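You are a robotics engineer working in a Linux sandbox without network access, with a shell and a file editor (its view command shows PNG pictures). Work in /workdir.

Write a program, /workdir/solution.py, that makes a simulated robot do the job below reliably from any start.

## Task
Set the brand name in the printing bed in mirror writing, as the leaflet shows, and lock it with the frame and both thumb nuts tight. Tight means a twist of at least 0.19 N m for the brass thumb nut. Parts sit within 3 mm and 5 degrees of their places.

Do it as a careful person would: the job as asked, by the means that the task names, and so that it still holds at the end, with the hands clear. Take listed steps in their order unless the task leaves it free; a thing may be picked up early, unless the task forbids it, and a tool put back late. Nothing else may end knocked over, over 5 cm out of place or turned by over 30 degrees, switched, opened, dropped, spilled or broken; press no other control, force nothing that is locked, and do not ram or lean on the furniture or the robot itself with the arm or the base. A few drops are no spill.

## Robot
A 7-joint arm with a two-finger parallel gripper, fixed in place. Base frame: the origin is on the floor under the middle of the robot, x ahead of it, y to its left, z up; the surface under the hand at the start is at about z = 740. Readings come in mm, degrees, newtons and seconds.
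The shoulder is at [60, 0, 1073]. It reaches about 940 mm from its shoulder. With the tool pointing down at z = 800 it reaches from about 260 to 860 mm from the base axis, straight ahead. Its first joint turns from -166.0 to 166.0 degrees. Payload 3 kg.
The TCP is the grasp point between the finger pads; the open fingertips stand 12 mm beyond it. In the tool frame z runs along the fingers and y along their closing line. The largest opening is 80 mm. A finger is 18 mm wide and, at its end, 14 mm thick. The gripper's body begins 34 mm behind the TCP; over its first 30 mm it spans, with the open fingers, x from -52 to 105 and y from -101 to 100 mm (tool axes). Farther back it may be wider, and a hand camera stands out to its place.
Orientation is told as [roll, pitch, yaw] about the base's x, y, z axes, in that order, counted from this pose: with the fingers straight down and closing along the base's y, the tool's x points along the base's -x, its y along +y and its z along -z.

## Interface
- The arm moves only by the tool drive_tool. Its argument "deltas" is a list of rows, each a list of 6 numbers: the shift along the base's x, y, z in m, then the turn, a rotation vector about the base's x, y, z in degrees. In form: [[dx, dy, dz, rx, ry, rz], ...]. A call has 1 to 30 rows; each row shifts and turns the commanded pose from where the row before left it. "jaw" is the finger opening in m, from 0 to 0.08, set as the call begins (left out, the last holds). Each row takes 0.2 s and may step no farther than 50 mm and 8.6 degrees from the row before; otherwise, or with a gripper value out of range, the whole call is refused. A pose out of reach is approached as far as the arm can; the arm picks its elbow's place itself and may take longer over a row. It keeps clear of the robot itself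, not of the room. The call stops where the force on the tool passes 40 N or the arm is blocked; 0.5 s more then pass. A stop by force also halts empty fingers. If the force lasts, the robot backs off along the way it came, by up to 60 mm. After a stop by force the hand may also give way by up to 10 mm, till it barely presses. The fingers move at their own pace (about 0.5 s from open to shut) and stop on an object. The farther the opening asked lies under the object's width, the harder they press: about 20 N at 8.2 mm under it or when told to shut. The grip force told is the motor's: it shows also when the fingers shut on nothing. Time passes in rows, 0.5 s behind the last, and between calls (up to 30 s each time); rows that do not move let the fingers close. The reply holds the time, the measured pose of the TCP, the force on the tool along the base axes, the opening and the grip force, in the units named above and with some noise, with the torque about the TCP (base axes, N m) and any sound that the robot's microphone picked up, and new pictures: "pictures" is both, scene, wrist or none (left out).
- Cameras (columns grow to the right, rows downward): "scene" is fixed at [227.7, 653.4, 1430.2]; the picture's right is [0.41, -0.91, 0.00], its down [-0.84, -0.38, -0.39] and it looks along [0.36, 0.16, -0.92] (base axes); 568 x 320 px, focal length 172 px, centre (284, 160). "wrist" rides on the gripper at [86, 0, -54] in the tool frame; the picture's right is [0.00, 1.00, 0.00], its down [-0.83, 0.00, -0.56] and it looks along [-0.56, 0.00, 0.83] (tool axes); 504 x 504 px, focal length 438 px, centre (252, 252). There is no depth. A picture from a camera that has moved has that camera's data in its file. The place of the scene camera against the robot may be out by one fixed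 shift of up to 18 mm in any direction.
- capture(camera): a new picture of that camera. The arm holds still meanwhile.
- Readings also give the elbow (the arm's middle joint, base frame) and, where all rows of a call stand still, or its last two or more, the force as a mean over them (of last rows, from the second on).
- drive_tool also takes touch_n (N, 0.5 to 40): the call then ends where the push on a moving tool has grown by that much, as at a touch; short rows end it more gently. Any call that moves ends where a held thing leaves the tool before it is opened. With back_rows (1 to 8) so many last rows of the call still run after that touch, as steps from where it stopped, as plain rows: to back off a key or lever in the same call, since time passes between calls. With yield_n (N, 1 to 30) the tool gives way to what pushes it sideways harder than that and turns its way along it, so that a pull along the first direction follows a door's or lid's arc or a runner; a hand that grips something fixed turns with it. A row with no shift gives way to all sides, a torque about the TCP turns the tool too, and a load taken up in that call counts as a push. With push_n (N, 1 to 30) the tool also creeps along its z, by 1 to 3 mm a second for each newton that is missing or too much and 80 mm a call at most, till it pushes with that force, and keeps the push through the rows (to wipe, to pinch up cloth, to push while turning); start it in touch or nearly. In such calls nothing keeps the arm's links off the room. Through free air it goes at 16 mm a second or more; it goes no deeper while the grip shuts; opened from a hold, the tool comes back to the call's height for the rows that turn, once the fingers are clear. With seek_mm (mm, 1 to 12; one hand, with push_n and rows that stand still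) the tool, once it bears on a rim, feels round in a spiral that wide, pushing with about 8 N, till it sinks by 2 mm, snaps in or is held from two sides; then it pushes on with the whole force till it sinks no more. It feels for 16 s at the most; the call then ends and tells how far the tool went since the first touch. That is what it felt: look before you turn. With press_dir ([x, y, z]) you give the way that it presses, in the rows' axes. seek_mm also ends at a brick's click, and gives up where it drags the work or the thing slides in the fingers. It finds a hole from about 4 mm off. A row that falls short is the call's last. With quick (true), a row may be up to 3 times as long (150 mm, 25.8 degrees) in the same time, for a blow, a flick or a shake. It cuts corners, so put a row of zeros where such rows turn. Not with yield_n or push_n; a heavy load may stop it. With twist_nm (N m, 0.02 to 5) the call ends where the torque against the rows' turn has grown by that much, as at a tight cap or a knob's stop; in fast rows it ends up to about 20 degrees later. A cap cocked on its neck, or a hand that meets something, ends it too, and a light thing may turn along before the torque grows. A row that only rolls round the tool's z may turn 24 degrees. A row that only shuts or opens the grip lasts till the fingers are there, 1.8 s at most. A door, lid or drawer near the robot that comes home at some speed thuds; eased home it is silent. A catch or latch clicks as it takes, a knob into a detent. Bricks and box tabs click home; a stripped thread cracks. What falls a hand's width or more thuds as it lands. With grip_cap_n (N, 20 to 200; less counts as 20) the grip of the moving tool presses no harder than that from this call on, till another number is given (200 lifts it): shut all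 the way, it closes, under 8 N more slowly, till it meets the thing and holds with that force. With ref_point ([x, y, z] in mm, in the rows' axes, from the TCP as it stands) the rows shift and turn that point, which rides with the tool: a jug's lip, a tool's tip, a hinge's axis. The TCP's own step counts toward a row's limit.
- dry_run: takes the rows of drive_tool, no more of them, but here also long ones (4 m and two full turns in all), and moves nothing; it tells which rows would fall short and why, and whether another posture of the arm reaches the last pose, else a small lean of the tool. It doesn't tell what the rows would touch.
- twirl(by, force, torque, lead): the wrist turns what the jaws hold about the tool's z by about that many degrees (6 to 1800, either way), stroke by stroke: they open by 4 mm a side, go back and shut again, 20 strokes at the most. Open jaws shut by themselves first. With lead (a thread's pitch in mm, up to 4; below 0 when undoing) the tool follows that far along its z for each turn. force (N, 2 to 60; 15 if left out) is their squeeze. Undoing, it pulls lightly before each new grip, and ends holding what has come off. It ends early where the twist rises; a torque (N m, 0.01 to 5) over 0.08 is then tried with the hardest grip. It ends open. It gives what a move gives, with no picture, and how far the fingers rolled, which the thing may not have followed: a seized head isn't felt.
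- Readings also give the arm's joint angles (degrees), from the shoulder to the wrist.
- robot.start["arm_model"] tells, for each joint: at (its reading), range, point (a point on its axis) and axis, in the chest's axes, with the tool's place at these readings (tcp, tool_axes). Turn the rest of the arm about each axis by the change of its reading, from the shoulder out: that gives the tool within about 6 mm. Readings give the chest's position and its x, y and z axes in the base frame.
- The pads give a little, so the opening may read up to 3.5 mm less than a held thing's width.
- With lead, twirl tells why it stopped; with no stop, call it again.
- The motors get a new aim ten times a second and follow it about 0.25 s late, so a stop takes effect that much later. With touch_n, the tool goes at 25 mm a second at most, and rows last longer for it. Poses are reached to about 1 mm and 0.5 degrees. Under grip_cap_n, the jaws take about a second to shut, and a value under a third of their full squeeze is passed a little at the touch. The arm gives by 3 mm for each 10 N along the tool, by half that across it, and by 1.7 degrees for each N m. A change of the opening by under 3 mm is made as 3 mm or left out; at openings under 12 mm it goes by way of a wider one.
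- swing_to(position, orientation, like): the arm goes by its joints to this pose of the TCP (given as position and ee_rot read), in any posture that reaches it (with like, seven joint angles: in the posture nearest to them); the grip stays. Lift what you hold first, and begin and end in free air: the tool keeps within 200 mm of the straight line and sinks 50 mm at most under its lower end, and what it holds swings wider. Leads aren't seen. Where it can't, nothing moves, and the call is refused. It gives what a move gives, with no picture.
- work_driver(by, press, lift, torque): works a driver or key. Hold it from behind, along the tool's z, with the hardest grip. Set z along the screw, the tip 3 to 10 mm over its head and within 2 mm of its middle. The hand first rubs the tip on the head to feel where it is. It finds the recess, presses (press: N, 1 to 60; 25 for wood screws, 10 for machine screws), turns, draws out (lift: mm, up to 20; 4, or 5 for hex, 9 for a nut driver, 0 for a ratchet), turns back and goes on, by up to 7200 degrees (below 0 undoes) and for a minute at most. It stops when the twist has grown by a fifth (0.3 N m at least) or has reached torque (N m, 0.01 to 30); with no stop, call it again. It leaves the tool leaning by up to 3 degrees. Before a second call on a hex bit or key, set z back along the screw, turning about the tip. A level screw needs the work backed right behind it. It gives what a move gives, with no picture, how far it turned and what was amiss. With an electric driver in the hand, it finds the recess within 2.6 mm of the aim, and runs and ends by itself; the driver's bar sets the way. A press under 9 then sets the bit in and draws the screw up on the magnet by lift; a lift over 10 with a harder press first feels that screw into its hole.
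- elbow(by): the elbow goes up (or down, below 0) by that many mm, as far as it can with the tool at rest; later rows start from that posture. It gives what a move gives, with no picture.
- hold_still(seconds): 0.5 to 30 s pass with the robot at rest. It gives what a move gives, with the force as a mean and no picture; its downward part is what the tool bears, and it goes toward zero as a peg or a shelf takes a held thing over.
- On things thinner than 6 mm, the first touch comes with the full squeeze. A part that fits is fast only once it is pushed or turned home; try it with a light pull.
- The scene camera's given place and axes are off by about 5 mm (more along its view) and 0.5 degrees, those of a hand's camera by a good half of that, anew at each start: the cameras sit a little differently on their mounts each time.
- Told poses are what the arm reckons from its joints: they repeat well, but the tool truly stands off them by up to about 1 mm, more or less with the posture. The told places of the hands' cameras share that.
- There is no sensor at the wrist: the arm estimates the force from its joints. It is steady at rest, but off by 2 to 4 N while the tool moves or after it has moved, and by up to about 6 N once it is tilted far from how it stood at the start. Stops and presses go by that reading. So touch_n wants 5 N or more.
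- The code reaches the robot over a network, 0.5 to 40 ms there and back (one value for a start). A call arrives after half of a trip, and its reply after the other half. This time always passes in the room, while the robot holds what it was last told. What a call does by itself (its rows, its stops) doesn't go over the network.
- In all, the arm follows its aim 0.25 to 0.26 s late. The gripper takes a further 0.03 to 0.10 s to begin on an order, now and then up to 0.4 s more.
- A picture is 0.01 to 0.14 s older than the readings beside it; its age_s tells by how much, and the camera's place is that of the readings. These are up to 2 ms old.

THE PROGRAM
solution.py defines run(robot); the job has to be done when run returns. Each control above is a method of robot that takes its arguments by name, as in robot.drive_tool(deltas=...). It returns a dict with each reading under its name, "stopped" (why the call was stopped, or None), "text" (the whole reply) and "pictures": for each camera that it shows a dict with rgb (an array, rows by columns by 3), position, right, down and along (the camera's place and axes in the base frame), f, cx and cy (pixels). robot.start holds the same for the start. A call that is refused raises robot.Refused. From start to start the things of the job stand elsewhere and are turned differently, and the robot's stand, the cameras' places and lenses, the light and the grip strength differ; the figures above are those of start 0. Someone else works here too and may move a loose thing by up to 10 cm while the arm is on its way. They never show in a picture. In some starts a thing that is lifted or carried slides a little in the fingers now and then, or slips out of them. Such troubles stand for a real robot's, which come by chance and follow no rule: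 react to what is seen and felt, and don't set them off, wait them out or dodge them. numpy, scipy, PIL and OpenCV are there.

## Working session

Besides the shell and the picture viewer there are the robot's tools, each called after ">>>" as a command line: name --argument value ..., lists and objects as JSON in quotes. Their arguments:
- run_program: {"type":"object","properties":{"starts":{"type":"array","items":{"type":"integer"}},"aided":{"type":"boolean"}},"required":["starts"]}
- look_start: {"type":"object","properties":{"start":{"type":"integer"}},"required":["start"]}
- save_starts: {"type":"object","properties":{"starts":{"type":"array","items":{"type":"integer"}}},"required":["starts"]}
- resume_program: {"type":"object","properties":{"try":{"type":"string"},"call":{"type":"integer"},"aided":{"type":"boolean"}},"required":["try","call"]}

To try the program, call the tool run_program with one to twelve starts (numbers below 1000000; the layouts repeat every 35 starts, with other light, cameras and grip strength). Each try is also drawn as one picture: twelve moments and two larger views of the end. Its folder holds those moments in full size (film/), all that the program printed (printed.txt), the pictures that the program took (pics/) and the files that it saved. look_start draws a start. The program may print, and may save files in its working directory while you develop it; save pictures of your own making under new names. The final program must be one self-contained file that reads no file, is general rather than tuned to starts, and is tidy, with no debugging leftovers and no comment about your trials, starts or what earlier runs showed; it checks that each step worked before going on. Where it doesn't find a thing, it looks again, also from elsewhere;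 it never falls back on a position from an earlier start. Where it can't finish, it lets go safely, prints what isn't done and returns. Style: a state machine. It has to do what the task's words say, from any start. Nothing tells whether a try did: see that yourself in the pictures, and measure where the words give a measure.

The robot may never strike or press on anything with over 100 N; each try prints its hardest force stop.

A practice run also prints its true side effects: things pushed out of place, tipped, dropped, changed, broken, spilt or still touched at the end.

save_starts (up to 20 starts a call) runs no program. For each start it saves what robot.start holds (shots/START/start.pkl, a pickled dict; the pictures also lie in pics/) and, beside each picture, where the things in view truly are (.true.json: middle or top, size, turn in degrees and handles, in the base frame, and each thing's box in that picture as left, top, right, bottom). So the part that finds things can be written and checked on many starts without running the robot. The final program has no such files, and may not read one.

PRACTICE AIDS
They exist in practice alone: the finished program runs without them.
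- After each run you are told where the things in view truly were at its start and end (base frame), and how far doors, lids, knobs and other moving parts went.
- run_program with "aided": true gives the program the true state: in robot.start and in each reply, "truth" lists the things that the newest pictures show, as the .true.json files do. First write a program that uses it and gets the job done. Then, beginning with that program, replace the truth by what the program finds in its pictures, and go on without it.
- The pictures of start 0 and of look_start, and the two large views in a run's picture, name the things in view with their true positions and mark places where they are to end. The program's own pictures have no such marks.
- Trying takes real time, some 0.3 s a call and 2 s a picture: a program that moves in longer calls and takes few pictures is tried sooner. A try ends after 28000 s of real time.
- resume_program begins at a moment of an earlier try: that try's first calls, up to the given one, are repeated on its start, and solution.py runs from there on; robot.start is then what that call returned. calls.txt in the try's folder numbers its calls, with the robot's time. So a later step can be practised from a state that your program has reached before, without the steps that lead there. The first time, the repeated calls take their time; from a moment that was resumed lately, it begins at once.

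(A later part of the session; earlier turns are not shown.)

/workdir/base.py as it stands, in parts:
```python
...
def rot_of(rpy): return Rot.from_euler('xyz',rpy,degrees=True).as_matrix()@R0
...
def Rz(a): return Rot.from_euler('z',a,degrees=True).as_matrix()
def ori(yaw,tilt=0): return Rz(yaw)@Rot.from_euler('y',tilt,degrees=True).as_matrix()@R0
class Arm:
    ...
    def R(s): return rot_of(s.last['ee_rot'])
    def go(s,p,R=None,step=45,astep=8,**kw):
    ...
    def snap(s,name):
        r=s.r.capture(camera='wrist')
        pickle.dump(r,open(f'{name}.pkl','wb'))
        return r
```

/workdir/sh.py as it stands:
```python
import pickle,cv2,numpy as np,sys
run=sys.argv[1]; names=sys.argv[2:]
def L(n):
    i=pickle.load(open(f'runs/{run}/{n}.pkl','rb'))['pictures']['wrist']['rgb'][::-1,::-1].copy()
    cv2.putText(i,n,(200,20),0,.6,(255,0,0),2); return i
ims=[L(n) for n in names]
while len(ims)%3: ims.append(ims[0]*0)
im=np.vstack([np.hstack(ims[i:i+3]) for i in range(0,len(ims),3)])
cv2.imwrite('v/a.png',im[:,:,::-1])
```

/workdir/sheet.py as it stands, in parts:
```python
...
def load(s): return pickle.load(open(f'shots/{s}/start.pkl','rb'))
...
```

View /workdir/v/a.png

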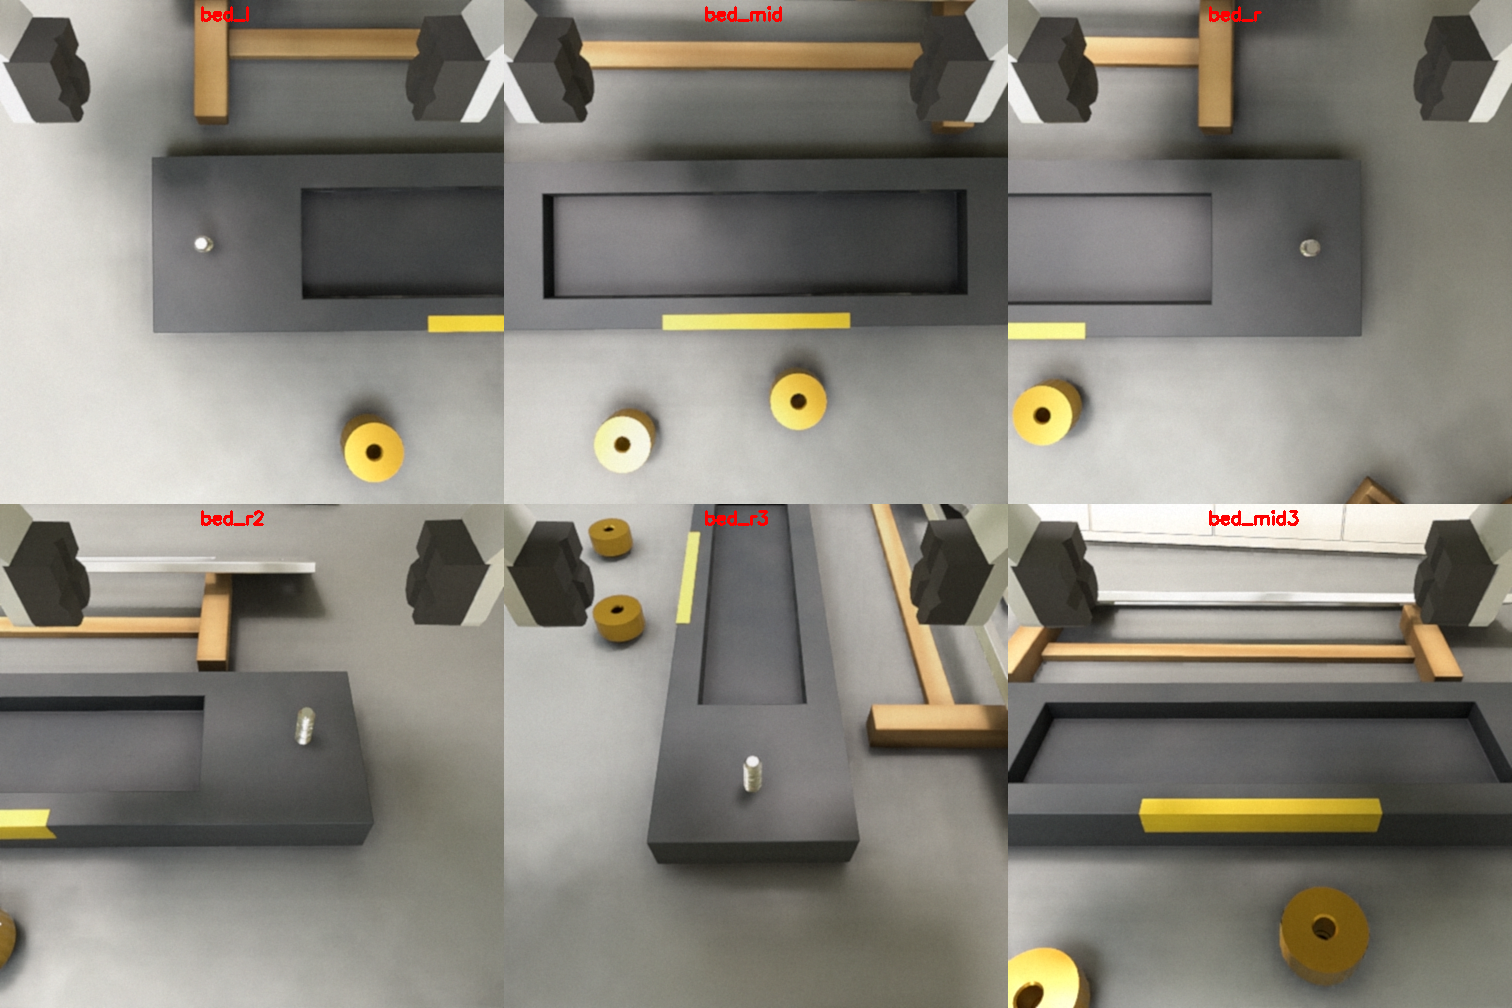

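View /workdir/v/b.png

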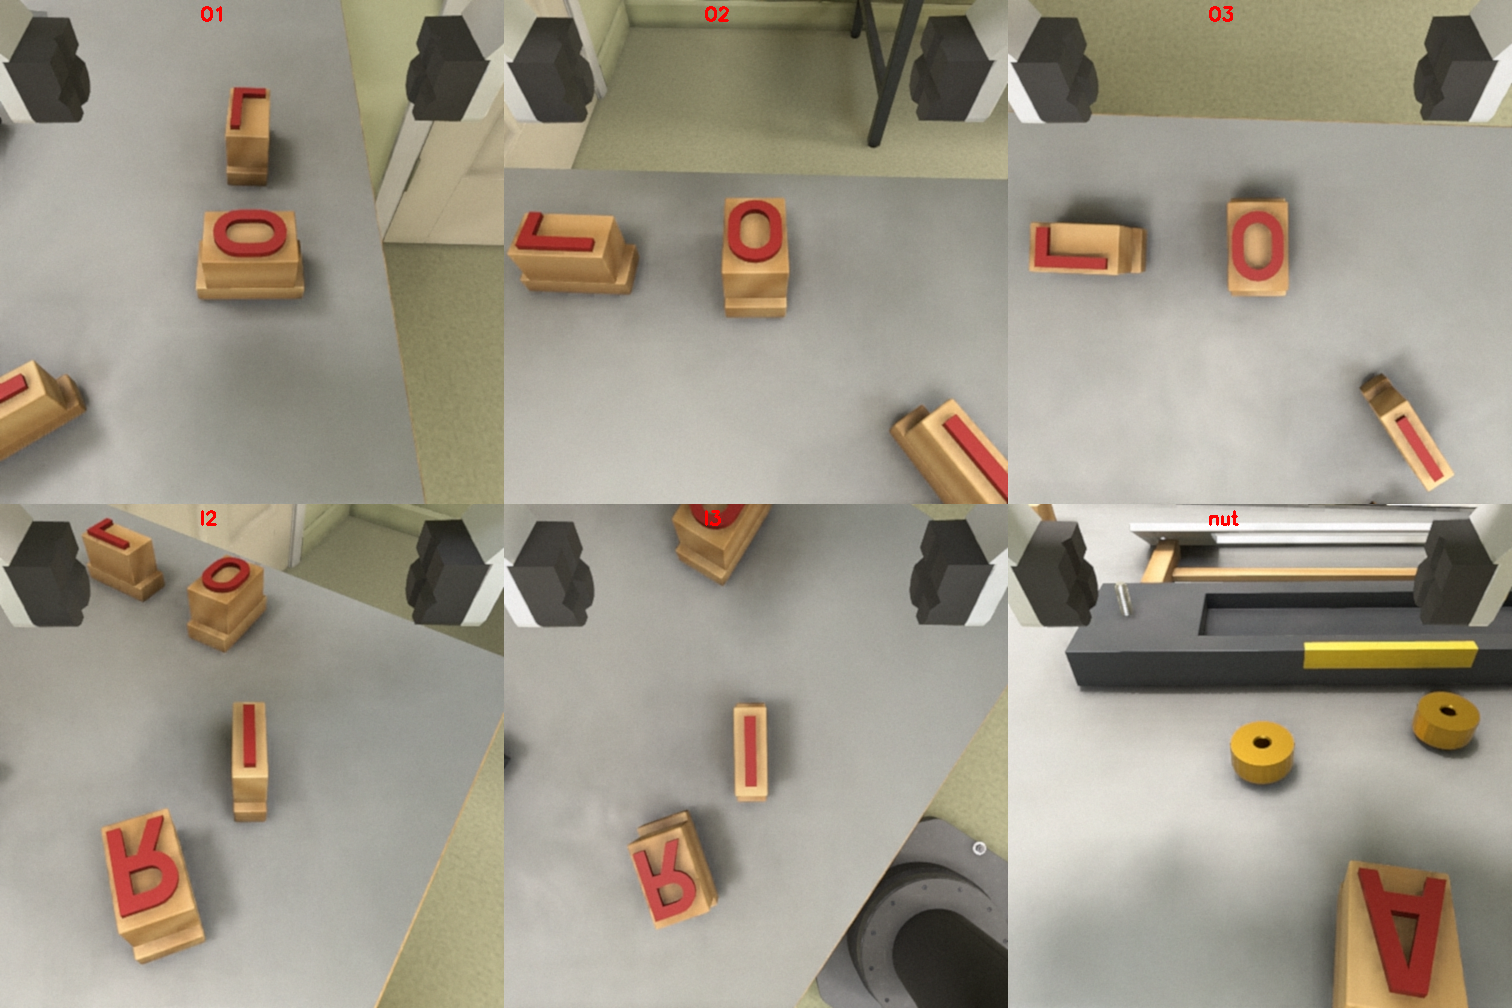

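```bash
cd /workdir; python3 -c "
from base import *
for s in range(0,35,4):
    d=pickle.load(open(f'shots/{s}/start.pkl','rb')); w=d['pictures']['wrist']; R=rot_of(d['ee_rot'])
    print(s,(R.T@(w['position']-d['position'])).round(1),(R.T@w['right']).round(4),(R.T@w['along']).round(4),w['f'],w['cx'],w['cy'])
"
cat base.py > solution.py; cat >> solution.py <<'E'
def run(robot):
    a=Arm(robot)
    def show(tag):
        r=a.last; print(tag,r['t'],r['position'],r['ee_rot'],r['force'],r['moment'],r['grip_width'],r['grip_force'])
    def drv(rows,**k):
        a.last=robot.drive_tool(deltas=rows,**k)
    P=np.array([359,501,850.])
    a.go(P,ori(135)); show('go'); print(a.last['text'])
    for i in range(3):
        a.last=robot.hold_still(seconds=0.5); show('hold')
    for i in range(3):
        drv([[0]*6]); show('zero')
    for i in range(5):
        drv([[0.0003,0,0,0,0,0]]); show('x+0.3')
    for i in range(5):
        drv([[-0.0003,0,0,0,0,0]]); show('x-0.3')
    for i in range(4):
        drv([[0,0.001,0,0,0,0]]); show('y+1')
    for i in range(4):
        drv([[0,-0.001,0,0,0,0]]); show('y-1')
    for i in range(4):
        drv([[0,0,0,0,0,0.3]]); show('rz+.3')
    for i in range(5):
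        a.go(P,ori(135)); show('goP')
    for i in range(5):
        drv([[0,0,-0.005,0,0,0]]); show('z-5')
    drv([[0,0,0.005,0,0,0]]*5); show('z+25')
    drv([[0,0,-0.001,0,0,0]]*25); show('z-25 slow')
    drv([[0,0,0.025,0,0,0]]); show('z+25')
    drv([[0,0,-0.025,0,0,0]],touch_n=6); show('z-25 touch')
    drv([[0,0,0.025,0,0,0]]); show('z+25')
    for j in [0.06,0.05,0.044,0.036,0.02,0.0]:
        drv([[0]*6],jaw=j); show(f'jaw {j}'); a.snap(f'jaw{int(j*1000)}')
    drv([[0]*6],jaw=0.08)
    print(robot.dry_run(deltas=[[0,0,0,0,0,-90],[0,0,0,0,0,-90],[0,0,0,0,0,-30]]))
    print([x for x in dir(robot) if not x.startswith('_')])
E
```

```text
0 [ 86.8  -1.  -54.6] [ 0.0017  1.     -0.0012] [-0.5623  0.0019  0.827 ] 437.5 252.0 252.0
4 [ 87.7  -0.3 -54.9] [1.e-03 1.e+00 8.e-04] [-5.611e-01 -1.000e-04  8.277e-01] 437.5 252.0 252.0
8 [ 87.2  -0.8 -54.6] [5.e-04 1.e+00 5.e-04] [-5.619e-01 -2.000e-04  8.272e-01] 437.5 252.0 252.0
12 [ 85.9  -0.9 -54.5] [ 5.e-04  1.e+00 -8.e-04] [-0.5629  0.001   0.8265] 437.5 252.0 252.0
16 [ 86.    1.  -54.7] [-7.e-04  1.e+00  4.e-04] [-5.607e-01 -7.000e-04  8.280e-01] 437.5 252.0 252.0
20 [ 87.4  -1.  -55.1] [0.e+00 1.e+00 5.e-04] [-5.612e-01 -4.000e-04  8.277e-01] 437.5 252.0 252.0
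24 [ 84.9  -0.7 -54.7] [-7.0e-04  1.0e+00 -1.2e-03] [-5.615e-01  6.000e-04  8.275e-01] 437.5 252.0 252.0
28 [ 85.2  -0.1 -54.7] [1.3e-03 1.0e+00 1.0e-04] [-5.620e-01  7.000e-04  8.271e-01] 437.5 252.0 252.0
32 [ 85.6  -1.5 -54.8] [-0.0014  1.      0.0031] [-0.5625 -0.0033  0.8268] 437.5 252.0 252.0
```

>>> run_program --starts '[4]'

```text
start 4: the program ran to its end; ended at 49 s after 58 calls; force stops 0; side effects: none; picture: runs/006_start4/film.png
truly, at the start (base frame, mm): letter m block middle [151.0, 689.0, 756.0], turned 28.0 degrees; letter a block middle [220.0, 400.0, 756.0], turned 125.0 degrees; letter r block middle [379.0, 301.0, 756.0], turned 98.0 degrees; letter l block middle [575.0, 305.0, 756.0], turned 134.0 degrees; letter i block middle [422.0, 259.0, 756.0], turned -101.0 degrees; letter c block middle [303.0, 791.0, 756.0], turned -142.0 degrees; letter o block middle [525.0, 251.0, 756.0], turned 47.0 degrees; letter t block middle [32.0, 633.0, 756.0], turned -77.0 degrees; locking frame middle [447.0, 592.0, 756.0], turned 134.0 degrees; brass thumb nut middle [254.0, 481.0, 747.0], turned -136.0 degrees; brass thumb nut middle [322.0, 438.0, 747.0], turned -159.0 degrees; printing bed middle [359.0, 501.0, 759.0], turned -45.0 degrees; frame rest middle [410.0, 577.0, 747.0], turned -46.0 degrees; leaflet middle [577.0, 758.0, 873.0], turned -51.0 degrees
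truly, at the end (base frame, mm): letter m block middle [151.0, 689.0, 756.0], turned 28.0 degrees; letter a block middle [220.0, 400.0, 756.0], turned 125.0 degrees; letter r block middle [379.0, 301.0, 756.0], turned 98.0 degrees; letter l block middle [575.0, 305.0, 756.0], turned 134.0 degrees; letter i block middle [422.0, 259.0, 756.0], turned -101.0 degrees; letter c block middle [303.0, 791.0, 756.0], turned -142.0 degrees; letter o block middle [525.0, 251.0, 756.0], turned 47.0 degrees; letter t block middle [32.0, 633.0, 756.0], turned -77.0 degrees; locking frame middle [447.0, 592.0, 756.0], turned 134.0 degrees; brass thumb nut middle [254.0, 481.0, 747.0], turned -136.0 degrees; brass thumb nut middle [322.0, 438.0, 747.0], turned -159.0 degrees; printing bed middle [359.0, 501.0, 759.0], turned -45.0 degrees; frame rest middle [410.0, 577.0, 747.0], turned -46.0 degrees; leaflet middle [577.0, 758.0, 873.0], turned -51.0 degrees
1
rz+.3 23.6 [359.1, 501.4, 849.9] [0.0, 0.1, 135.5] [-0.7, 0.3, -1.6] [-0.05, -0.03, -0.08] 80.0 0.1
rz+.3 24.4 [359.1, 501.4, 849.9] [0.0, 0.1, 136.1] [-0.8, 0.2, -1.6] [0.04, -0.06, -0.14] 80.0 0.0
rz+.3 25.1 [359.0, 501.4, 849.9] [0.0, 0.1, 136.0] [-1.1, 0.5, -1.5] [0.02, -0.09, -0.14] 80.0 0.1
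goP 25.8 [359.1, 501.3, 849.8] [0.0, 0.1, 135.1] [-0.6, 1.0, -1.9] [0.0, -0.08, -0.02] 80.0 0.1
goP 26.5 [359.1, 501.4, 849.9] [0.0, 0.1, 135.1] [-0.6, 1.1, -2.0] [0.0, -0.07, -0.02] 80.0 0.1
goP 27.2 [359.3, 499.9, 850.9] [0.0, -0.4, 135.1] [-0.8, -0.1, -1.4] [0.1, -0.09, -0.14] 80.0 0.1
goP 28.0 [359.0, 501.6, 849.6] [0.0, 0.1, 135.2] [-2.3, -0.7, -0.3] [0.14, -0.29, -0.04] 80.0 0.1
goP 28.7 [358.9, 501.6, 849.6] [0.0, 0.1, 134.7] [-1.7, -0.6, 0.0] [0.14, -0.21, -0.04] 80.0 0.1
z-5 29.4 [358.6, 501.1, 844.8] [0.0, 0.1, 134.6] [-0.5, 0.7, 1.1] [-0.16, -0.09, 0.04] 80.0 0.0
z-5 30.1 [358.6, 501.2, 839.3] [0.0, 0.1, 134.6] [-0.2, 1.0, 0.1] [-0.06, -0.12, -0.02] 80.0 0.0
z-5 30.9 [358.8, 500.9, 834.6] [0.0, 0.1, 134.6] [-1.1, 0.0, 0.4] [0.1, -0.19, -0.01] 80.0 0.1
z-5 31.6 [358.7, 501.2, 829.4] [0.1, 0.1, 134.6] [-0.2, 0.6, 0.3] [-0.04, -0.08, -0.07] 80.0 0.0
z-5 32.3 [358.8, 501.3, 824.6] [0.0, 0.1, 134.6] [0.2, -0.4, 0.1] [0.0, 0.0, 0.01] 80.0 0.0
z+25 33.8 [358.7, 500.6, 850.0] [0.0, 0.1, 134.7] [-1.5, -1.0, 0.1] [0.16, -0.11, -0.13] 80.0 0.1
z-25 slow 39.4 [358.5, 500.8, 824.9] [0.0, 0.1, 134.7] [-0.8, -1.0, 1.1] [0.14, -0.12, -0.08] 80.0 0.1
z+25 40.1 [358.8, 500.7, 849.8] [0.0, 0.1, 134.6] [-0.4, 0.2, -0.7] [0.01, -0.02, -0.11] 80.0 0.0
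z-25 touch 41.6 [359.2, 500.7, 824.8] [0.0, 0.1, 134.6] [-1.4, 0.2, -0.4] [0.05, -0.12, -0.01] 80.0 0.2
z+25 42.3 [359.1, 500.9, 849.4] [0.1, 0.1, 134.6] [-0.3, 1.1, -1.1] [-0.03, -0.11, -0.03] 80.0 0.1
jaw 0.06 43.2 [359.1, 500.9, 849.7] [0.0, 0.1, 134.6] [-0.5, 1.0, -0.9] [-0.04, -0.13, -0.02] 60.0 0.0
jaw 0.05 44.0 [359.2, 500.9, 849.7] [0.0, 0.1, 134.6] [-0.4, 1.0, -1.0] [-0.03, -0.12, -0.02] 49.9 0.0
jaw 0.044 45.0 [359.2, 500.9, 849.7] [0.0, 0.1, 134.6] [-0.4, 1.1, -0.8] [-0.04, -0.13, -0.02] 44.1 0.1
jaw 0.036 45.9 [359.2, 500.9, 849.7] [0.0, 0.1, 134.6] [-0.5, 1.0, -0.8] [-0.04, -0.14, -0.02] 36.0 0.2
jaw 0.02 46.9 [359.2, 500.9, 849.7] [0.0, 0.1, 134.6] [-0.3, 1.1, -0.8] [-0.04, -0.12, -0.02] 20.0 0.0
jaw 0.0 47.8 [359.2, 500.9, 849.7] [0.0, 0.1, 134.6] [-0.3, 1.0, -0.7] [-0.02, -0.11, -0.02] 0.0 35.1
{'stopped': None, 'text': 'every row is in reach', 'every row is in reach': '', 'pictures': {}}
['Refused', 'start']
```

```bash
cd /workdir; head -42 runs/006_start4/printed.txt; python3 sh.py 006_start4 jaw60 jaw36 jaw0
```

```text
go 3.9 [359.6, 501.5, 849.4] [0.1, 0.1, 135.3] [-0.2, -0.9, 0.2] [0.07, -0.09, -0.13] 80.0 0.0
t: 3.9
position: [359.6, 501.5, 849.4]
ee_rot: [0.1, 0.1, 135.3]
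force: [-0.2, -0.9, 0.2]
moment: [0.07, -0.09, -0.13]
grip_width: 80.0
grip_force: 0.0
joint angles: [47.0, 25.7, 12.0, 119.8, -9.2, 35.5, -69.9]
elbow: [190.0, 165.1, 1323.0]
joints allow a turn about the tool's z of: [230.0, -170.0]
chest position: [0.2, -0.1, 1072.9]
chest axes: [[1.0, 0.0, 0.0], [0.0, 1.0, 0.0], [0.0, 0.0, 1.0]]
hold 5.0 [359.4, 501.6, 849.5] [0.0, 0.1, 135.0] [-0.3, -0.6, 0.2] [0.02, -0.15, -0.1] 80.0 0.1
hold 6.0 [359.4, 501.6, 849.5] [0.0, 0.1, 135.0] [-0.4, -0.8, 0.5] [0.03, -0.15, -0.11] 80.0 0.1
hold 7.0 [359.5, 501.6, 849.5] [0.0, 0.1, 135.0] [-0.5, -0.7, 0.2] [0.02, -0.16, -0.11] 80.0 0.1
zero 7.7 [359.4, 501.6, 849.5] [0.0, 0.1, 135.0] [-0.6, -0.4, 0.2] [-0.01, -0.17, -0.11] 80.0 0.1
zero 8.4 [359.4, 501.6, 849.5] [0.0, 0.1, 135.0] [-0.5, -0.6, 0.4] [0.01, -0.17, -0.1] 80.0 0.1
zero 9.2 [359.5, 501.6, 849.5] [0.0, 0.1, 135.0] [-0.6, -0.5, 0.3] [0.0, -0.17, -0.11] 80.0 0.1
x+0.3 9.9 [359.5, 501.6, 849.5] [0.0, 0.1, 135.0] [-0.4, -0.6, 0.3] [0.01, -0.15, -0.11] 80.0 0.0
x+0.3 10.6 [359.5, 501.6, 849.5] [0.0, 0.1, 135.0] [-0.5, -0.5, 0.4] [0.01, -0.16, -0.11] 80.0 0.0
x+0.3 11.3 [360.9, 501.3, 849.6] [0.0, 0.1, 135.0] [-1.0, -0.1, 0.5] [0.09, -0.3, 0.01] 80.0 0.0
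x+0.3 12.1 [360.7, 501.3, 849.5] [0.0, 0.1, 135.0] [-1.2, -0.4, 0.3] [0.12, -0.31, 0.01] 80.0 0.1
x+0.3 12.8 [360.8, 501.3, 849.6] [0.0, 0.1, 135.0] [-1.1, -0.4, 0.4] [0.11, -0.31, 0.01] 80.0 0.0
x-0.3 13.5 [360.7, 501.3, 849.6] [0.0, 0.1, 135.0] [-1.1, -0.5, 0.5] [0.12, -0.31, 0.01] 80.0 0.1
x-0.3 14.2 [360.8, 501.3, 849.6] [0.0, 0.1, 135.0] [-1.4, -0.5, 0.3] [0.13, -0.34, 0.02] 80.0 0.1
x-0.3 14.9 [360.8, 501.3, 849.6] [0.0, 0.1, 135.0] [-1.1, -0.3, 0.4] [0.11, -0.31, 0.01] 80.0 0.1
x-0.3 15.7 [359.3, 501.4, 849.4] [0.0, 0.1, 135.0] [-0.5, -1.0, -0.1] [0.14, -0.15, -0.11] 80.0 0.1
x-0.3 16.4 [359.4, 501.4, 849.5] [0.0, 0.1, 135.0] [-0.5, -1.0, -0.2] [0.15, -0.15, -0.1] 80.0 0.1
y+1 17.1 [359.5, 502.6, 849.5] [0.1, 0.1, 135.0] [0.2, -1.9, -0.5] [0.26, -0.02, -0.09] 80.0 0.0
y+1 17.8 [359.6, 504.0, 849.8] [0.0, 0.1, 135.0] [-0.1, -1.7, -0.4] [0.25, 0.04, -0.1] 80.0 0.1
y+1 18.6 [359.0, 504.5, 849.8] [0.0, 0.1, 135.0] [-0.1, -1.2, -0.3] [0.18, -0.12, -0.09] 80.0 0.0
y+1 19.3 [359.4, 505.7, 849.7] [0.0, 0.1, 135.0] [-0.5, -1.4, -0.6] [0.14, -0.12, -0.03] 80.0 0.0
y-1 20.0 [359.2, 504.2, 849.6] [0.0, 0.1, 135.0] [-0.2, -0.4, -1.0] [0.07, -0.07, -0.02] 80.0 0.0
y-1 20.7 [360.0, 503.4, 849.7] [0.0, 0.1, 135.0] [-0.5, -0.4, -1.2] [0.02, 0.01, -0.02] 80.0 0.1
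y-1 21.5 [359.3, 502.6, 849.6] [0.0, 0.1, 135.0] [-0.3, 0.6, -1.1] [-0.08, -0.06, -0.02] 80.0 0.2
y-1 22.2 [359.0, 501.3, 849.9] [0.0, 0.1, 135.0] [-0.5, -0.2, -1.2] [0.15, 0.02, 0.03] 80.0 0.1
rz+.3 22.9 [359.1, 501.4, 849.9] [0.0, 0.1, 135.0] [-0.5, 0.0, -1.1] [0.13, 0.02, 0.04] 80.0 0.1
rz+.3 23.6 [359.1, 501.4, 849.9] [0.0, 0.1, 135.5] [-0.7, 0.3, -1.6] [-0.05, -0.03, -0.08] 80.0 0.1
rz+.3 24.4 [359.1, 501.4, 849.9] [0.0, 0.1, 136.1] [-0.8, 0.2, -1.6] [0.04, -0.06, -0.14] 80.0 0.0
rz+.3 25.1 [359.0, 501.4, 849.9] [0.0, 0.1, 136.0] [-1.1, 0.5, -1.5] [0.02, -0.09, -0.14] 80.0 0.1
goP 25.8 [359.1, 501.3, 849.8] [0.0, 0.1, 135.1] [-0.6, 1.0, -1.9] [0.0, -0.08, -0.02] 80.0 0.1
```

View /workdir/v/a.png

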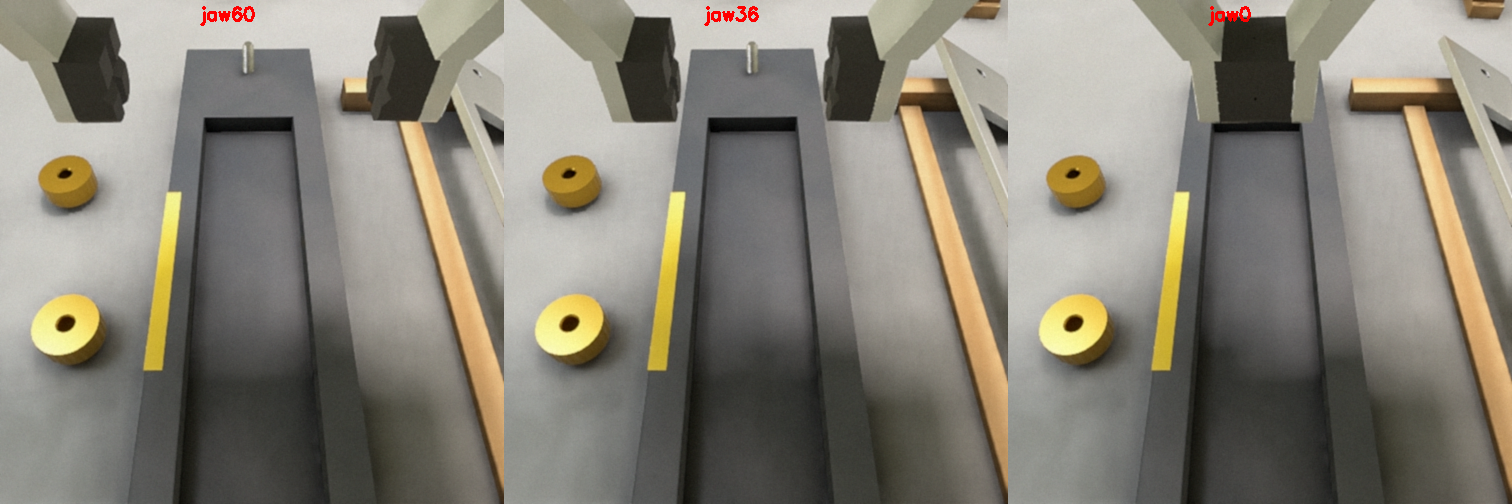

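```bash
cd /workdir
python3 -c "
from base import *
import glob,re
txt=open('runs/005_start4/printed.txt').read().splitlines()
for l in txt:
    n=l.split()[0]; m=re.findall(r'\[[^\]]*\]',l)
    p=np.array(eval(m[1])); R=rot_of(eval(m[2]))
    w=pickle.load(open(f'runs/005_start4/{n}.pkl','rb'))['pictures']['wrist']
    print(n,(R.T@(w['position']-p)).round(1),(R.T@w['right']).round(4),(R.T@w['along']).round(4),w['age_s'])
"
python3 - <<'E'
import pickle,cv2,numpy as np
def L(n): return pickle.load(open(f'/workdir/runs/005_start4/{n}.pkl','rb'))['pictures']['wrist']['rgb'][::-1,::-1]
def Z(n,x,y,w=125,k=4): return cv2.resize(L(n)[y:y+w,x:x+w],None,fx=k,fy=k,interpolation=cv2.INTER_CUBIC)
im=np.vstack([np.hstack([Z('O1',188,190),Z('bed_r3',190,215),Z('bed_r2',180,170)]),np.hstack([Z('bed_mid3',255,370),Z('bed_mid',20,180),Z('bed_r2',0,260)])])
cv2.imwrite('/workdir/v/a.png',im[:,:,::-1])
E
```

```text
bed_mid [ 87.7   1.1 -54.2] [ 4.000e-04  9.999e-01 -4.000e-04] [-5.614e-01  5.000e-04  8.275e-01] 0.106
bed_r [ 87.7   1.  -54.2] [1.4e-03 1.0e+00 7.0e-04] [-5.608e-01  3.000e-04  8.279e-01] 0.103
bed_l [ 87.7   0.8 -54. ] [ 1.2e-03  1.0e+00 -2.0e-04] [-0.5608  0.001   0.828 ] 0.116
bed_r2 [ 87.5   1.2 -54.8] [-0.e+00  1.e+00  1.e-04] [-5.613e-01 -1.000e-04  8.277e-01] 0.089
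bed_l2 [ 87.4   0.8 -54.6] [2.e-04 1.e+00 2.e-04] [-0.5605 -0.      0.8281] 0.086
bed_r3 [ 85.3   1.3 -55.2] [ 8.0e-04  1.0e+00 -2.2e-03] [-0.5621  0.0023  0.827 ] 0.091
bed_mid2 [ 85.2   1.4 -55. ] [-1.e-04  1.e+00 -1.e-03] [-5.621e-01  7.000e-04  8.271e-01] 0.088
bed_mid3 [ 87.2   1.1 -55. ] [-1.e-04  1.e+00 -1.e-03] [-5.604e-01  6.000e-04  8.282e-01] 0.117
nut [ 87.3   1.  -55.3] [ 7.0000e-04  1.0001e+00 -1.1000e-03] [-0.5606  0.0013  0.8281] 0.114
O1 [ 87.3   1.3 -55. ] [ 5.e-04  1.e+00 -8.e-04] [-0.5605  0.001   0.8282] 0.093
O2 [ 87.4  -1.3 -54.7] [-3.000e-04  9.999e-01  1.800e-03] [-0.5622 -0.0017  0.827 ] 0.099
O3 [ 87.4  -1.2 -54. ] [-7.0e-04  1.0e+00  2.6e-03] [-0.5624 -0.0025  0.8268] 0.095
O4 [ 85.1  -1.  -55. ] [2.e-04 1.e+00 4.e-04] [-5.648e-01 -2.000e-04  8.254e-01] 0.114
I1 [ 85.   -1.1 -55.1] [1.e-04 1.e+00 6.e-04] [-5.635e-01 -4.000e-04  8.262e-01] 0.111
I2 [ 87.7  -0.6 -54.8] [6.e-04 1.e+00 3.e-04] [-0.5622  0.      0.827 ] 0.106
I3 [ 88.3  -0.5 -53.8] [5.0e-04 1.0e+00 1.1e-03] [-5.613e-01 -6.000e-04  8.276e-01] 0.096
```

View /workdir/v/a.png

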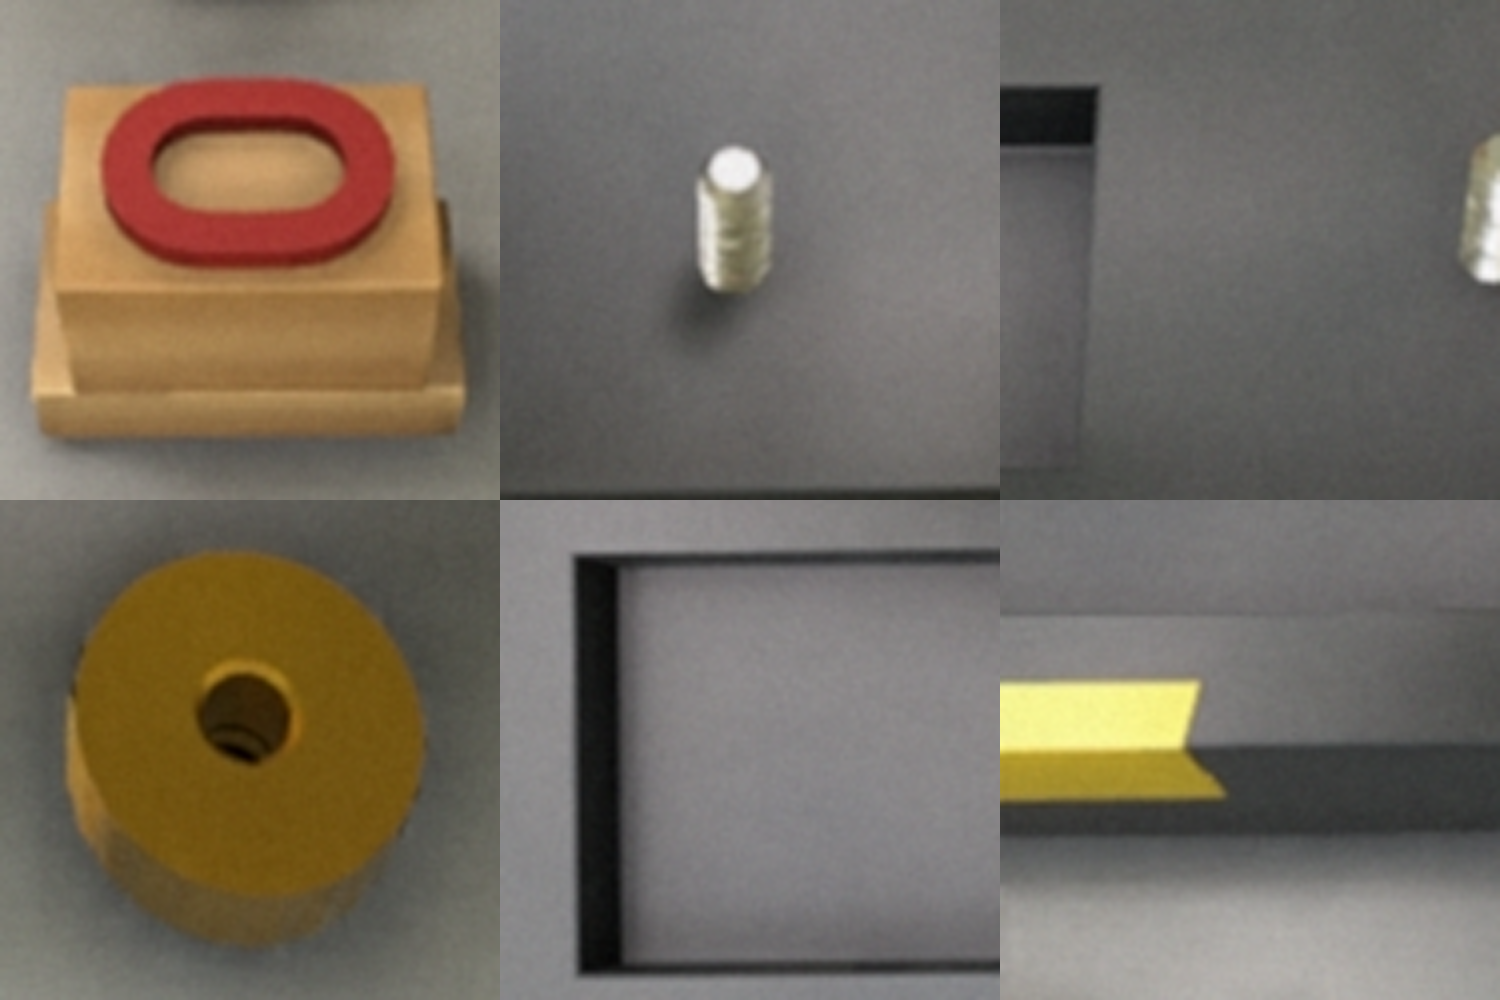

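```bash
cd /workdir; cat > meas.py <<'E'
from base import *
import re
from scipy.optimize import least_squares
from scipy.ndimage import map_coordinates, gaussian_filter
def cam(w): return np.array(w['position'],float), np.array([w['right'],w['down'],w['along']],float)
def proj(P,c,A,f=437.5):
    q=(P-c)@A.T; return f*q[:,:2]/q[:,2:]+251.5
def sample(segs,step=3):
    P=[];D=[];K=[]
    for k,(a,b) in enumerate(segs):
        a=np.array(a,float);b=np.array(b,float);n=max(2,int(np.linalg.norm(b-a)/step))
        t=(np.arange(n)+.5)/n; P.append(np.c_[np.full(n,k),t])
    return np.vstack(P)
def pts(segs,S):
    s=np.array(segs,float); k=S[:,0].astype(int); d=s[k,1]-s[k,0]
    return s[k,0]+d*S[:,1:], d/np.linalg.norm(d,axis=1)[:,None]
def search(img,uv,n,r):
    t=np.arange(-r-1,r+1.01,.5); tg=np.c_[-n[:,1],n[:,0]]
    prof=0
    for o in(-1,0,1):
        q=uv[:,None]+t[None,:,None]*n[:,None]+o*tg[:,None]
        prof=prof+np.stack([map_coordinates(img[...,c],[q[...,1],q[...,0]],order=1) for c in range(3)],-1)/3
    g=np.linalg.norm(prof[:,2:]-prof[:,:-2],axis=-1); t=t[1:-1]
    i=np.clip(np.argmax(g*np.exp(-.5*(t/r/1.0)**2),1),1,len(t)-2); j=np.arange(len(i))
    a,b,c=g[j,i-1],g[j,i],g[j,i+1]; ok=(b>=a)&(b>=c)&(b>6)
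    return t[i]+.5*np.clip(.5*(a-c)/np.minimum(a-2*b+c,-1e-6),-1,1),ok
def fit(ws,model,x0,sig,vis=None,rs=(10,6,3,2,2),csig=(3,.5),draw=None):
    imgs=[gaussian_filter(w['rgb'].astype(float),(.6,.6,0)) for w in ws]
    n=len(x0); x=np.r_[x0,np.zeros(6*len(ws))]; xx0=x.copy(); sg=np.r_[sig,([csig[0]]*3+[csig[1]]*3)*len(ws)]
    S=sample(model(x0),1.5)
    def cm(x,i):
        c,A=cam(ws[i]); e=x[n+6*i:n+6*i+6]; return c+e[:3],A@Rot.from_rotvec(e[3:],degrees=True).as_matrix().T
    for r in rs:
        obs=[]
        P,D=pts(model(x[:n]),S)
        for i in range(len(ws)):
            c,A=cm(x,i); uv=proj(P,c,A); d=proj(P+D*.1,c,A)-uv; d/=np.linalg.norm(d,axis=1)[:,None]+1e-9; nn=np.c_[-d[:,1],d[:,0]]
            m=(uv>8).all(1)&(uv<495).all(1)&~((uv[:,1]>372)&((uv[:,0]<110)|(uv[:,0]>404)))
            if vis: m&=vis(x[:n],S[:,0].astype(int),P,c)
            o,ok=search(imgs[i],uv,nn,r); m&=ok
            obs.append((m,uv+nn*o[:,None],nn))
        def res(x):
            P,_=pts(model(x[:n]),S)
            return np.concatenate([((proj(P[m],*cm(x,i))-u[m])*nn[m]).sum(1) for i,(m,u,nn) in enumerate(obs)]+[(x-xx0)/sg*.5])
        sol=least_squares(res,x,loss='soft_l1',f_scale=max(.3,r/8),x_scale=sg); x=sol.x
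    rr=res(x)[:-len(x)]; print('n',len(rr),'med',np.median(abs(rr)).round(3))
    if draw:
        out=[]
        for i,w in enumerate(ws):
            im=cv2.resize(w['rgb'],None,fx=2,fy=2,interpolation=cv2.INTER_CUBIC)
            for u in proj(pts(model(x[:n]),S)[0][obs[i][0]],*cm(x,i)): cv2.circle(im,tuple(int(v) for v in np.round(u*2+.5)),0,(0,255,255),-1)
            out.append(im)
        cv2.imwrite(draw,np.hstack(out[:2])[:,:,::-1])
    return x[:n],x[n:].reshape(-1,6)
def L(run,n): return pickle.load(open(f'runs/{run}/{n}.pkl','rb'))['pictures']['wrist']
def rect(x0,x1,y0,y1,z): return [((x0,y0,z),(x1,y0,z)),((x1,y0,z),(x1,y1,z)),((x1,y1,z),(x0,y1,z)),((x0,y1,z),(x0,y0,z))]
def place(segs,x,y,z,yaw): return np.array(segs,float)@Rz(yaw).T+[x,y,z]
if __name__=='__main__':
    ws=[L('005_start4',n) for n in 'bed_r3 bed_r2 bed_mid bed_r bed_l bed_l2 bed_mid2 bed_mid3'.split()]+[L('004_start4',n) for n in('t0','t1','t2')]
    def model(p):
        x,y,z,yaw,h,pl,pw,d,sl,sw,sz,px,py,hl,hw=p
        s=rect(-hl,hl,-hw,hw,h)+rect(-hl,hl,-hw,hw,0)+rect(px-pl,px+pl,py-pw,py+pw,h)+rect(px-pl,px+pl,py-pw,py+pw,h-d)+rect(-sl,sl,-hw,sw,h)[1:]
        return place(s,x,y,z,yaw)
    def vis(p,k,P,c):
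        cl=(c-[p[0],p[1],p[2]])@Rz(p[3]); out=np.array([cl[1]<-36-10,cl[0]>152+10,cl[1]>36+10,cl[0]<-152-10])
        inn=np.array([cl[1]>-22+30,cl[0]<91-30,cl[1]<22-30,cl[0]>-91+30])
        v=np.r_[np.ones(4,bool),out,np.ones(4,bool),inn,True,True,True]
        return v[k]
    x0=[359,501,740,-45,18,91,22.5,9,40,-30,4,0,0,152,36]
    x,e=fit(ws,model,x0,[3,3,3,1,3,3,3,3,3,3,3,1,1,.001,1],vis,draw='v/a.png')
    print(dict(zip('x y z yaw h pl pw d sl sw sz px py hl hw'.split(),x.round(2).tolist())));print(e.round(2))
E
python3 meas.py
```

```text
n 6022 med 0.174
{'x': 358.61, 'y': 502.01, 'z': 739.05, 'yaw': -44.78, 'h': 19.13, 'pl': 91.1, 'pw': 22.74, 'd': 9.41, 'sl': 40.07, 'sw': -29.83, 'sz': 4.0, 'px': 0.11, 'py': -0.05, 'hl': 152.0, 'hw': 36.11}
[[-6.000e-01  4.960e+00 -5.000e-01 -1.000e-01 -2.300e-01  0.000e+00]
 [-8.900e-01 -2.140e+00 -9.700e-01  1.300e-01 -0.000e+00 -1.000e-02]
 [ 5.500e-01 -6.500e-01 -3.900e-01 -1.800e-01  6.000e-02 -4.000e-02]
 [-8.500e-01  1.700e-01  9.500e-01 -1.200e-01 -5.400e-01 -1.500e-01]
 [ 7.400e-01 -1.840e+00  7.000e-01  2.500e-01  1.200e-01  3.000e-02]
 [-1.730e+00 -2.550e+00 -1.210e+00  6.000e-02 -2.000e-02 -2.000e-02]
 [ 6.340e+00 -1.000e+00 -1.460e+00 -2.000e-02  2.800e-01  8.000e-02]
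 [-2.990e+00  1.983e+01  6.570e+00 -5.820e+00  8.300e-01 -2.280e+00]
 [ 1.790e+00  1.070e+00  8.100e-01 -1.300e-01  9.000e-02 -1.200e-01]
 [ 4.865e+01  3.410e+01  8.270e+00 -4.600e+00  6.090e+00  7.900e-01]
 [-7.800e-01 -3.860e+00 -1.260e+00  2.900e-01  1.000e-02  7.000e-02]]
```

View /workdir/v/a.png

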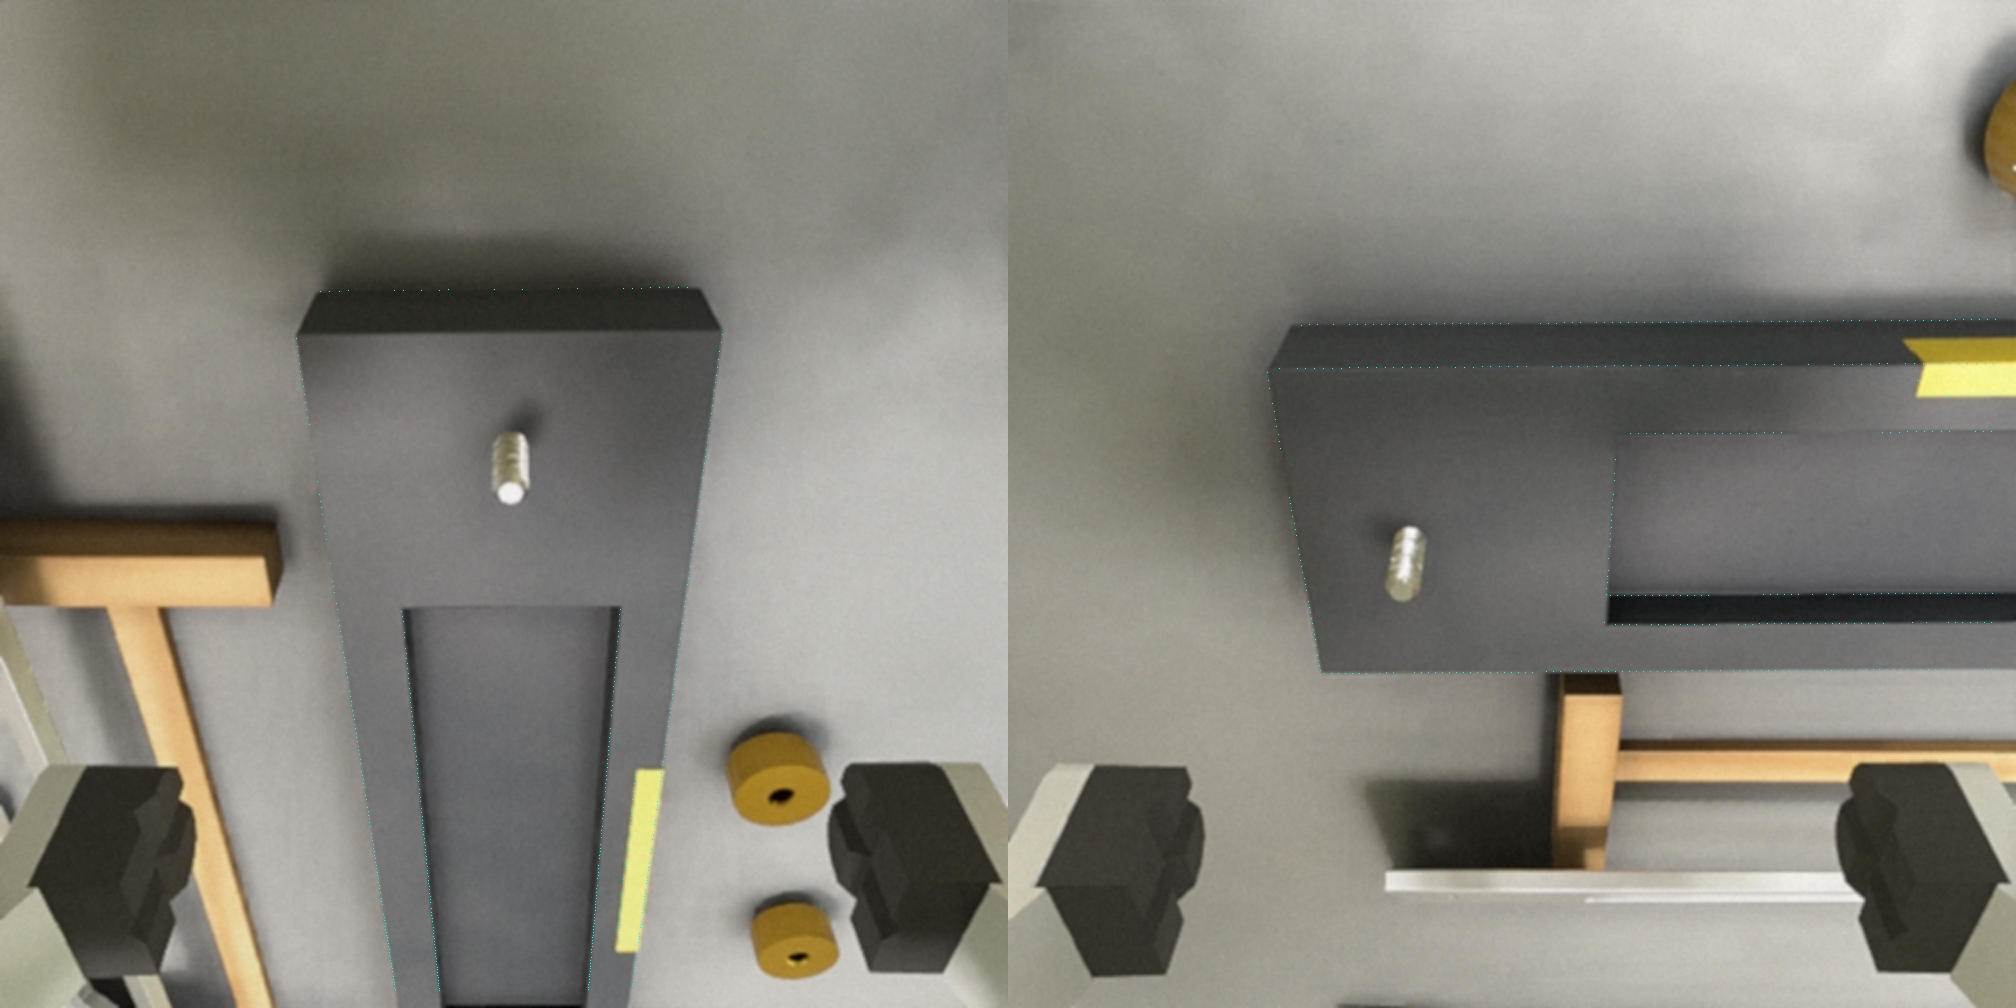

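```bash
cd /workdir; cat > base.py <<'E'
import numpy as np, cv2, pickle, time
from scipy.spatial.transform import Rotation as Rot
R0=np.diag([-1.,1.,-1.])
def rot_of(rpy): return Rot.from_euler('xyz',rpy,degrees=True).as_matrix()@R0
def rpy_of(R): return Rot.from_matrix(R@R0.T).as_euler('xyz',degrees=True)
def Rz(a): return Rot.from_euler('z',a,degrees=True).as_matrix()
def ori(yaw,tilt=0): return Rz(yaw)@Rot.from_euler('y',tilt,degrees=True).as_matrix()@R0
class Arm:
    def __init__(s,robot):
        s.r=robot; s.last=robot.start; s.cp=s.p; s.yaw=s.last['ee_rot'][2]; s.tilt=0; s.cR=s.R
    @property
    def p(s): return np.array(s.last['position'],float)
    @property
    def R(s): return rot_of(s.last['ee_rot'])
    def go(s,p,yaw=None,tilt=None,step=45,astep=8,settle=0,**kw):
        yaw=s.yaw if yaw is None else yaw; tilt=s.tilt if tilt is None else tilt
        p=np.array(p,float)
        n=int(max(1,np.ceil(np.linalg.norm(p-s.cp)/step),np.ceil(np.hypot(yaw-s.yaw,tilt-s.tilt)/astep)))
        rows=[];R=s.cR
        for i in range(1,n+1):
            Rn=ori(s.yaw+(yaw-s.yaw)*i/n,s.tilt+(tilt-s.tilt)*i/n)
            rows.append(list((p-s.cp)/n/1000)+list(Rot.from_matrix(Rn@R.T).as_rotvec(degrees=True))); R=Rn
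        rows+=[[0]*6]*settle
        s.cp,s.cR,s.yaw,s.tilt=p,R,yaw,tilt
        while rows:
            k=dict(kw)
            if len(rows)>30: k.pop('pictures',None)
            s.last=s.r.drive_tool(deltas=rows[:30],**k); rows=rows[30:]
            if s.last['stopped']:
                print('STOP',s.last['stopped']); s.cp=s.p; break
        return s.last
    def save(s,name): pickle.dump(s.last,open(f'{name}.pkl','wb'))
    def look(s,name,target,yaw,tilt,dist,hi=860):
        R=ori(yaw,tilt); al=R@np.array([-0.5637,0,0.826])
        p=np.array(target,float)-al*dist-R@np.array([86,0,-54.])
        r=s.go(p,yaw,tilt,settle=2,pictures='wrist'); s.save(name)
        print(name,(s.p-p).round(1),r['joint angles'])
E
cat base.py > solution.py; cat >> solution.py <<'E'
def run(robot):
    a=Arm(robot)
    T={t['name']:t for t in robot.start['truth']}
    b=T['printing bed']; c=np.array([*b['centre'][:2],0]); B=Rz(b['yaw'])
    W=lambda x,y,z:c+B@np.array([x,y,z])
    k=0
    for pos,yaw,tilt,d in [((0,0),0,20,330),((0,0),90,20,330),((0,0),180,20,330),((0,0),90,34,190),((110,0),90,34,180),((110,0),90,0,170),((110,0),180,0,170),((0,0),180,0,170),((-110,0),180,0,170),((-110,0),90,0,170),((-110,0),90,34,180),((-110,0),20,0,170)]:
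        a.look(f'bed{k}',W(*pos,755),b['yaw']+yaw,tilt,d);k+=1
    f=T['locking frame']; k=0
    for x,yaw,tilt,d in [(0,90,34,330),(0,90,34,200),(110,90,34,170),(-110,90,34,170),(-110,90,0,170),(110,90,0,170),(110,180,0,170),(-110,180,0,170)]:
        a.look(f'frame{k}',np.array(f['centre'])+Rz(f['yaw'])@[x,0,0],b['yaw']+yaw,tilt,d);k+=1
    for ch in 'marlicot':
        t=T[f'letter {ch} block']; P=np.array(t['centre'])+[0,0,10]
        az=np.degrees(np.arctan2(P[1],P[0]))
        y0=t['yaw']+90*np.round((az-t['yaw'])/90)
        a.go([*a.cp[:2],880],tilt=0)
        a.look(f'{ch}0',P,y0,34,165)
        a.look(f'{ch}1',P,y0,0,150)
        a.look(f'{ch}2',P,y0+45,0,150)
        a.look(f'{ch}3',P,y0+90,0,150)
E
```

```text
(no output)
```

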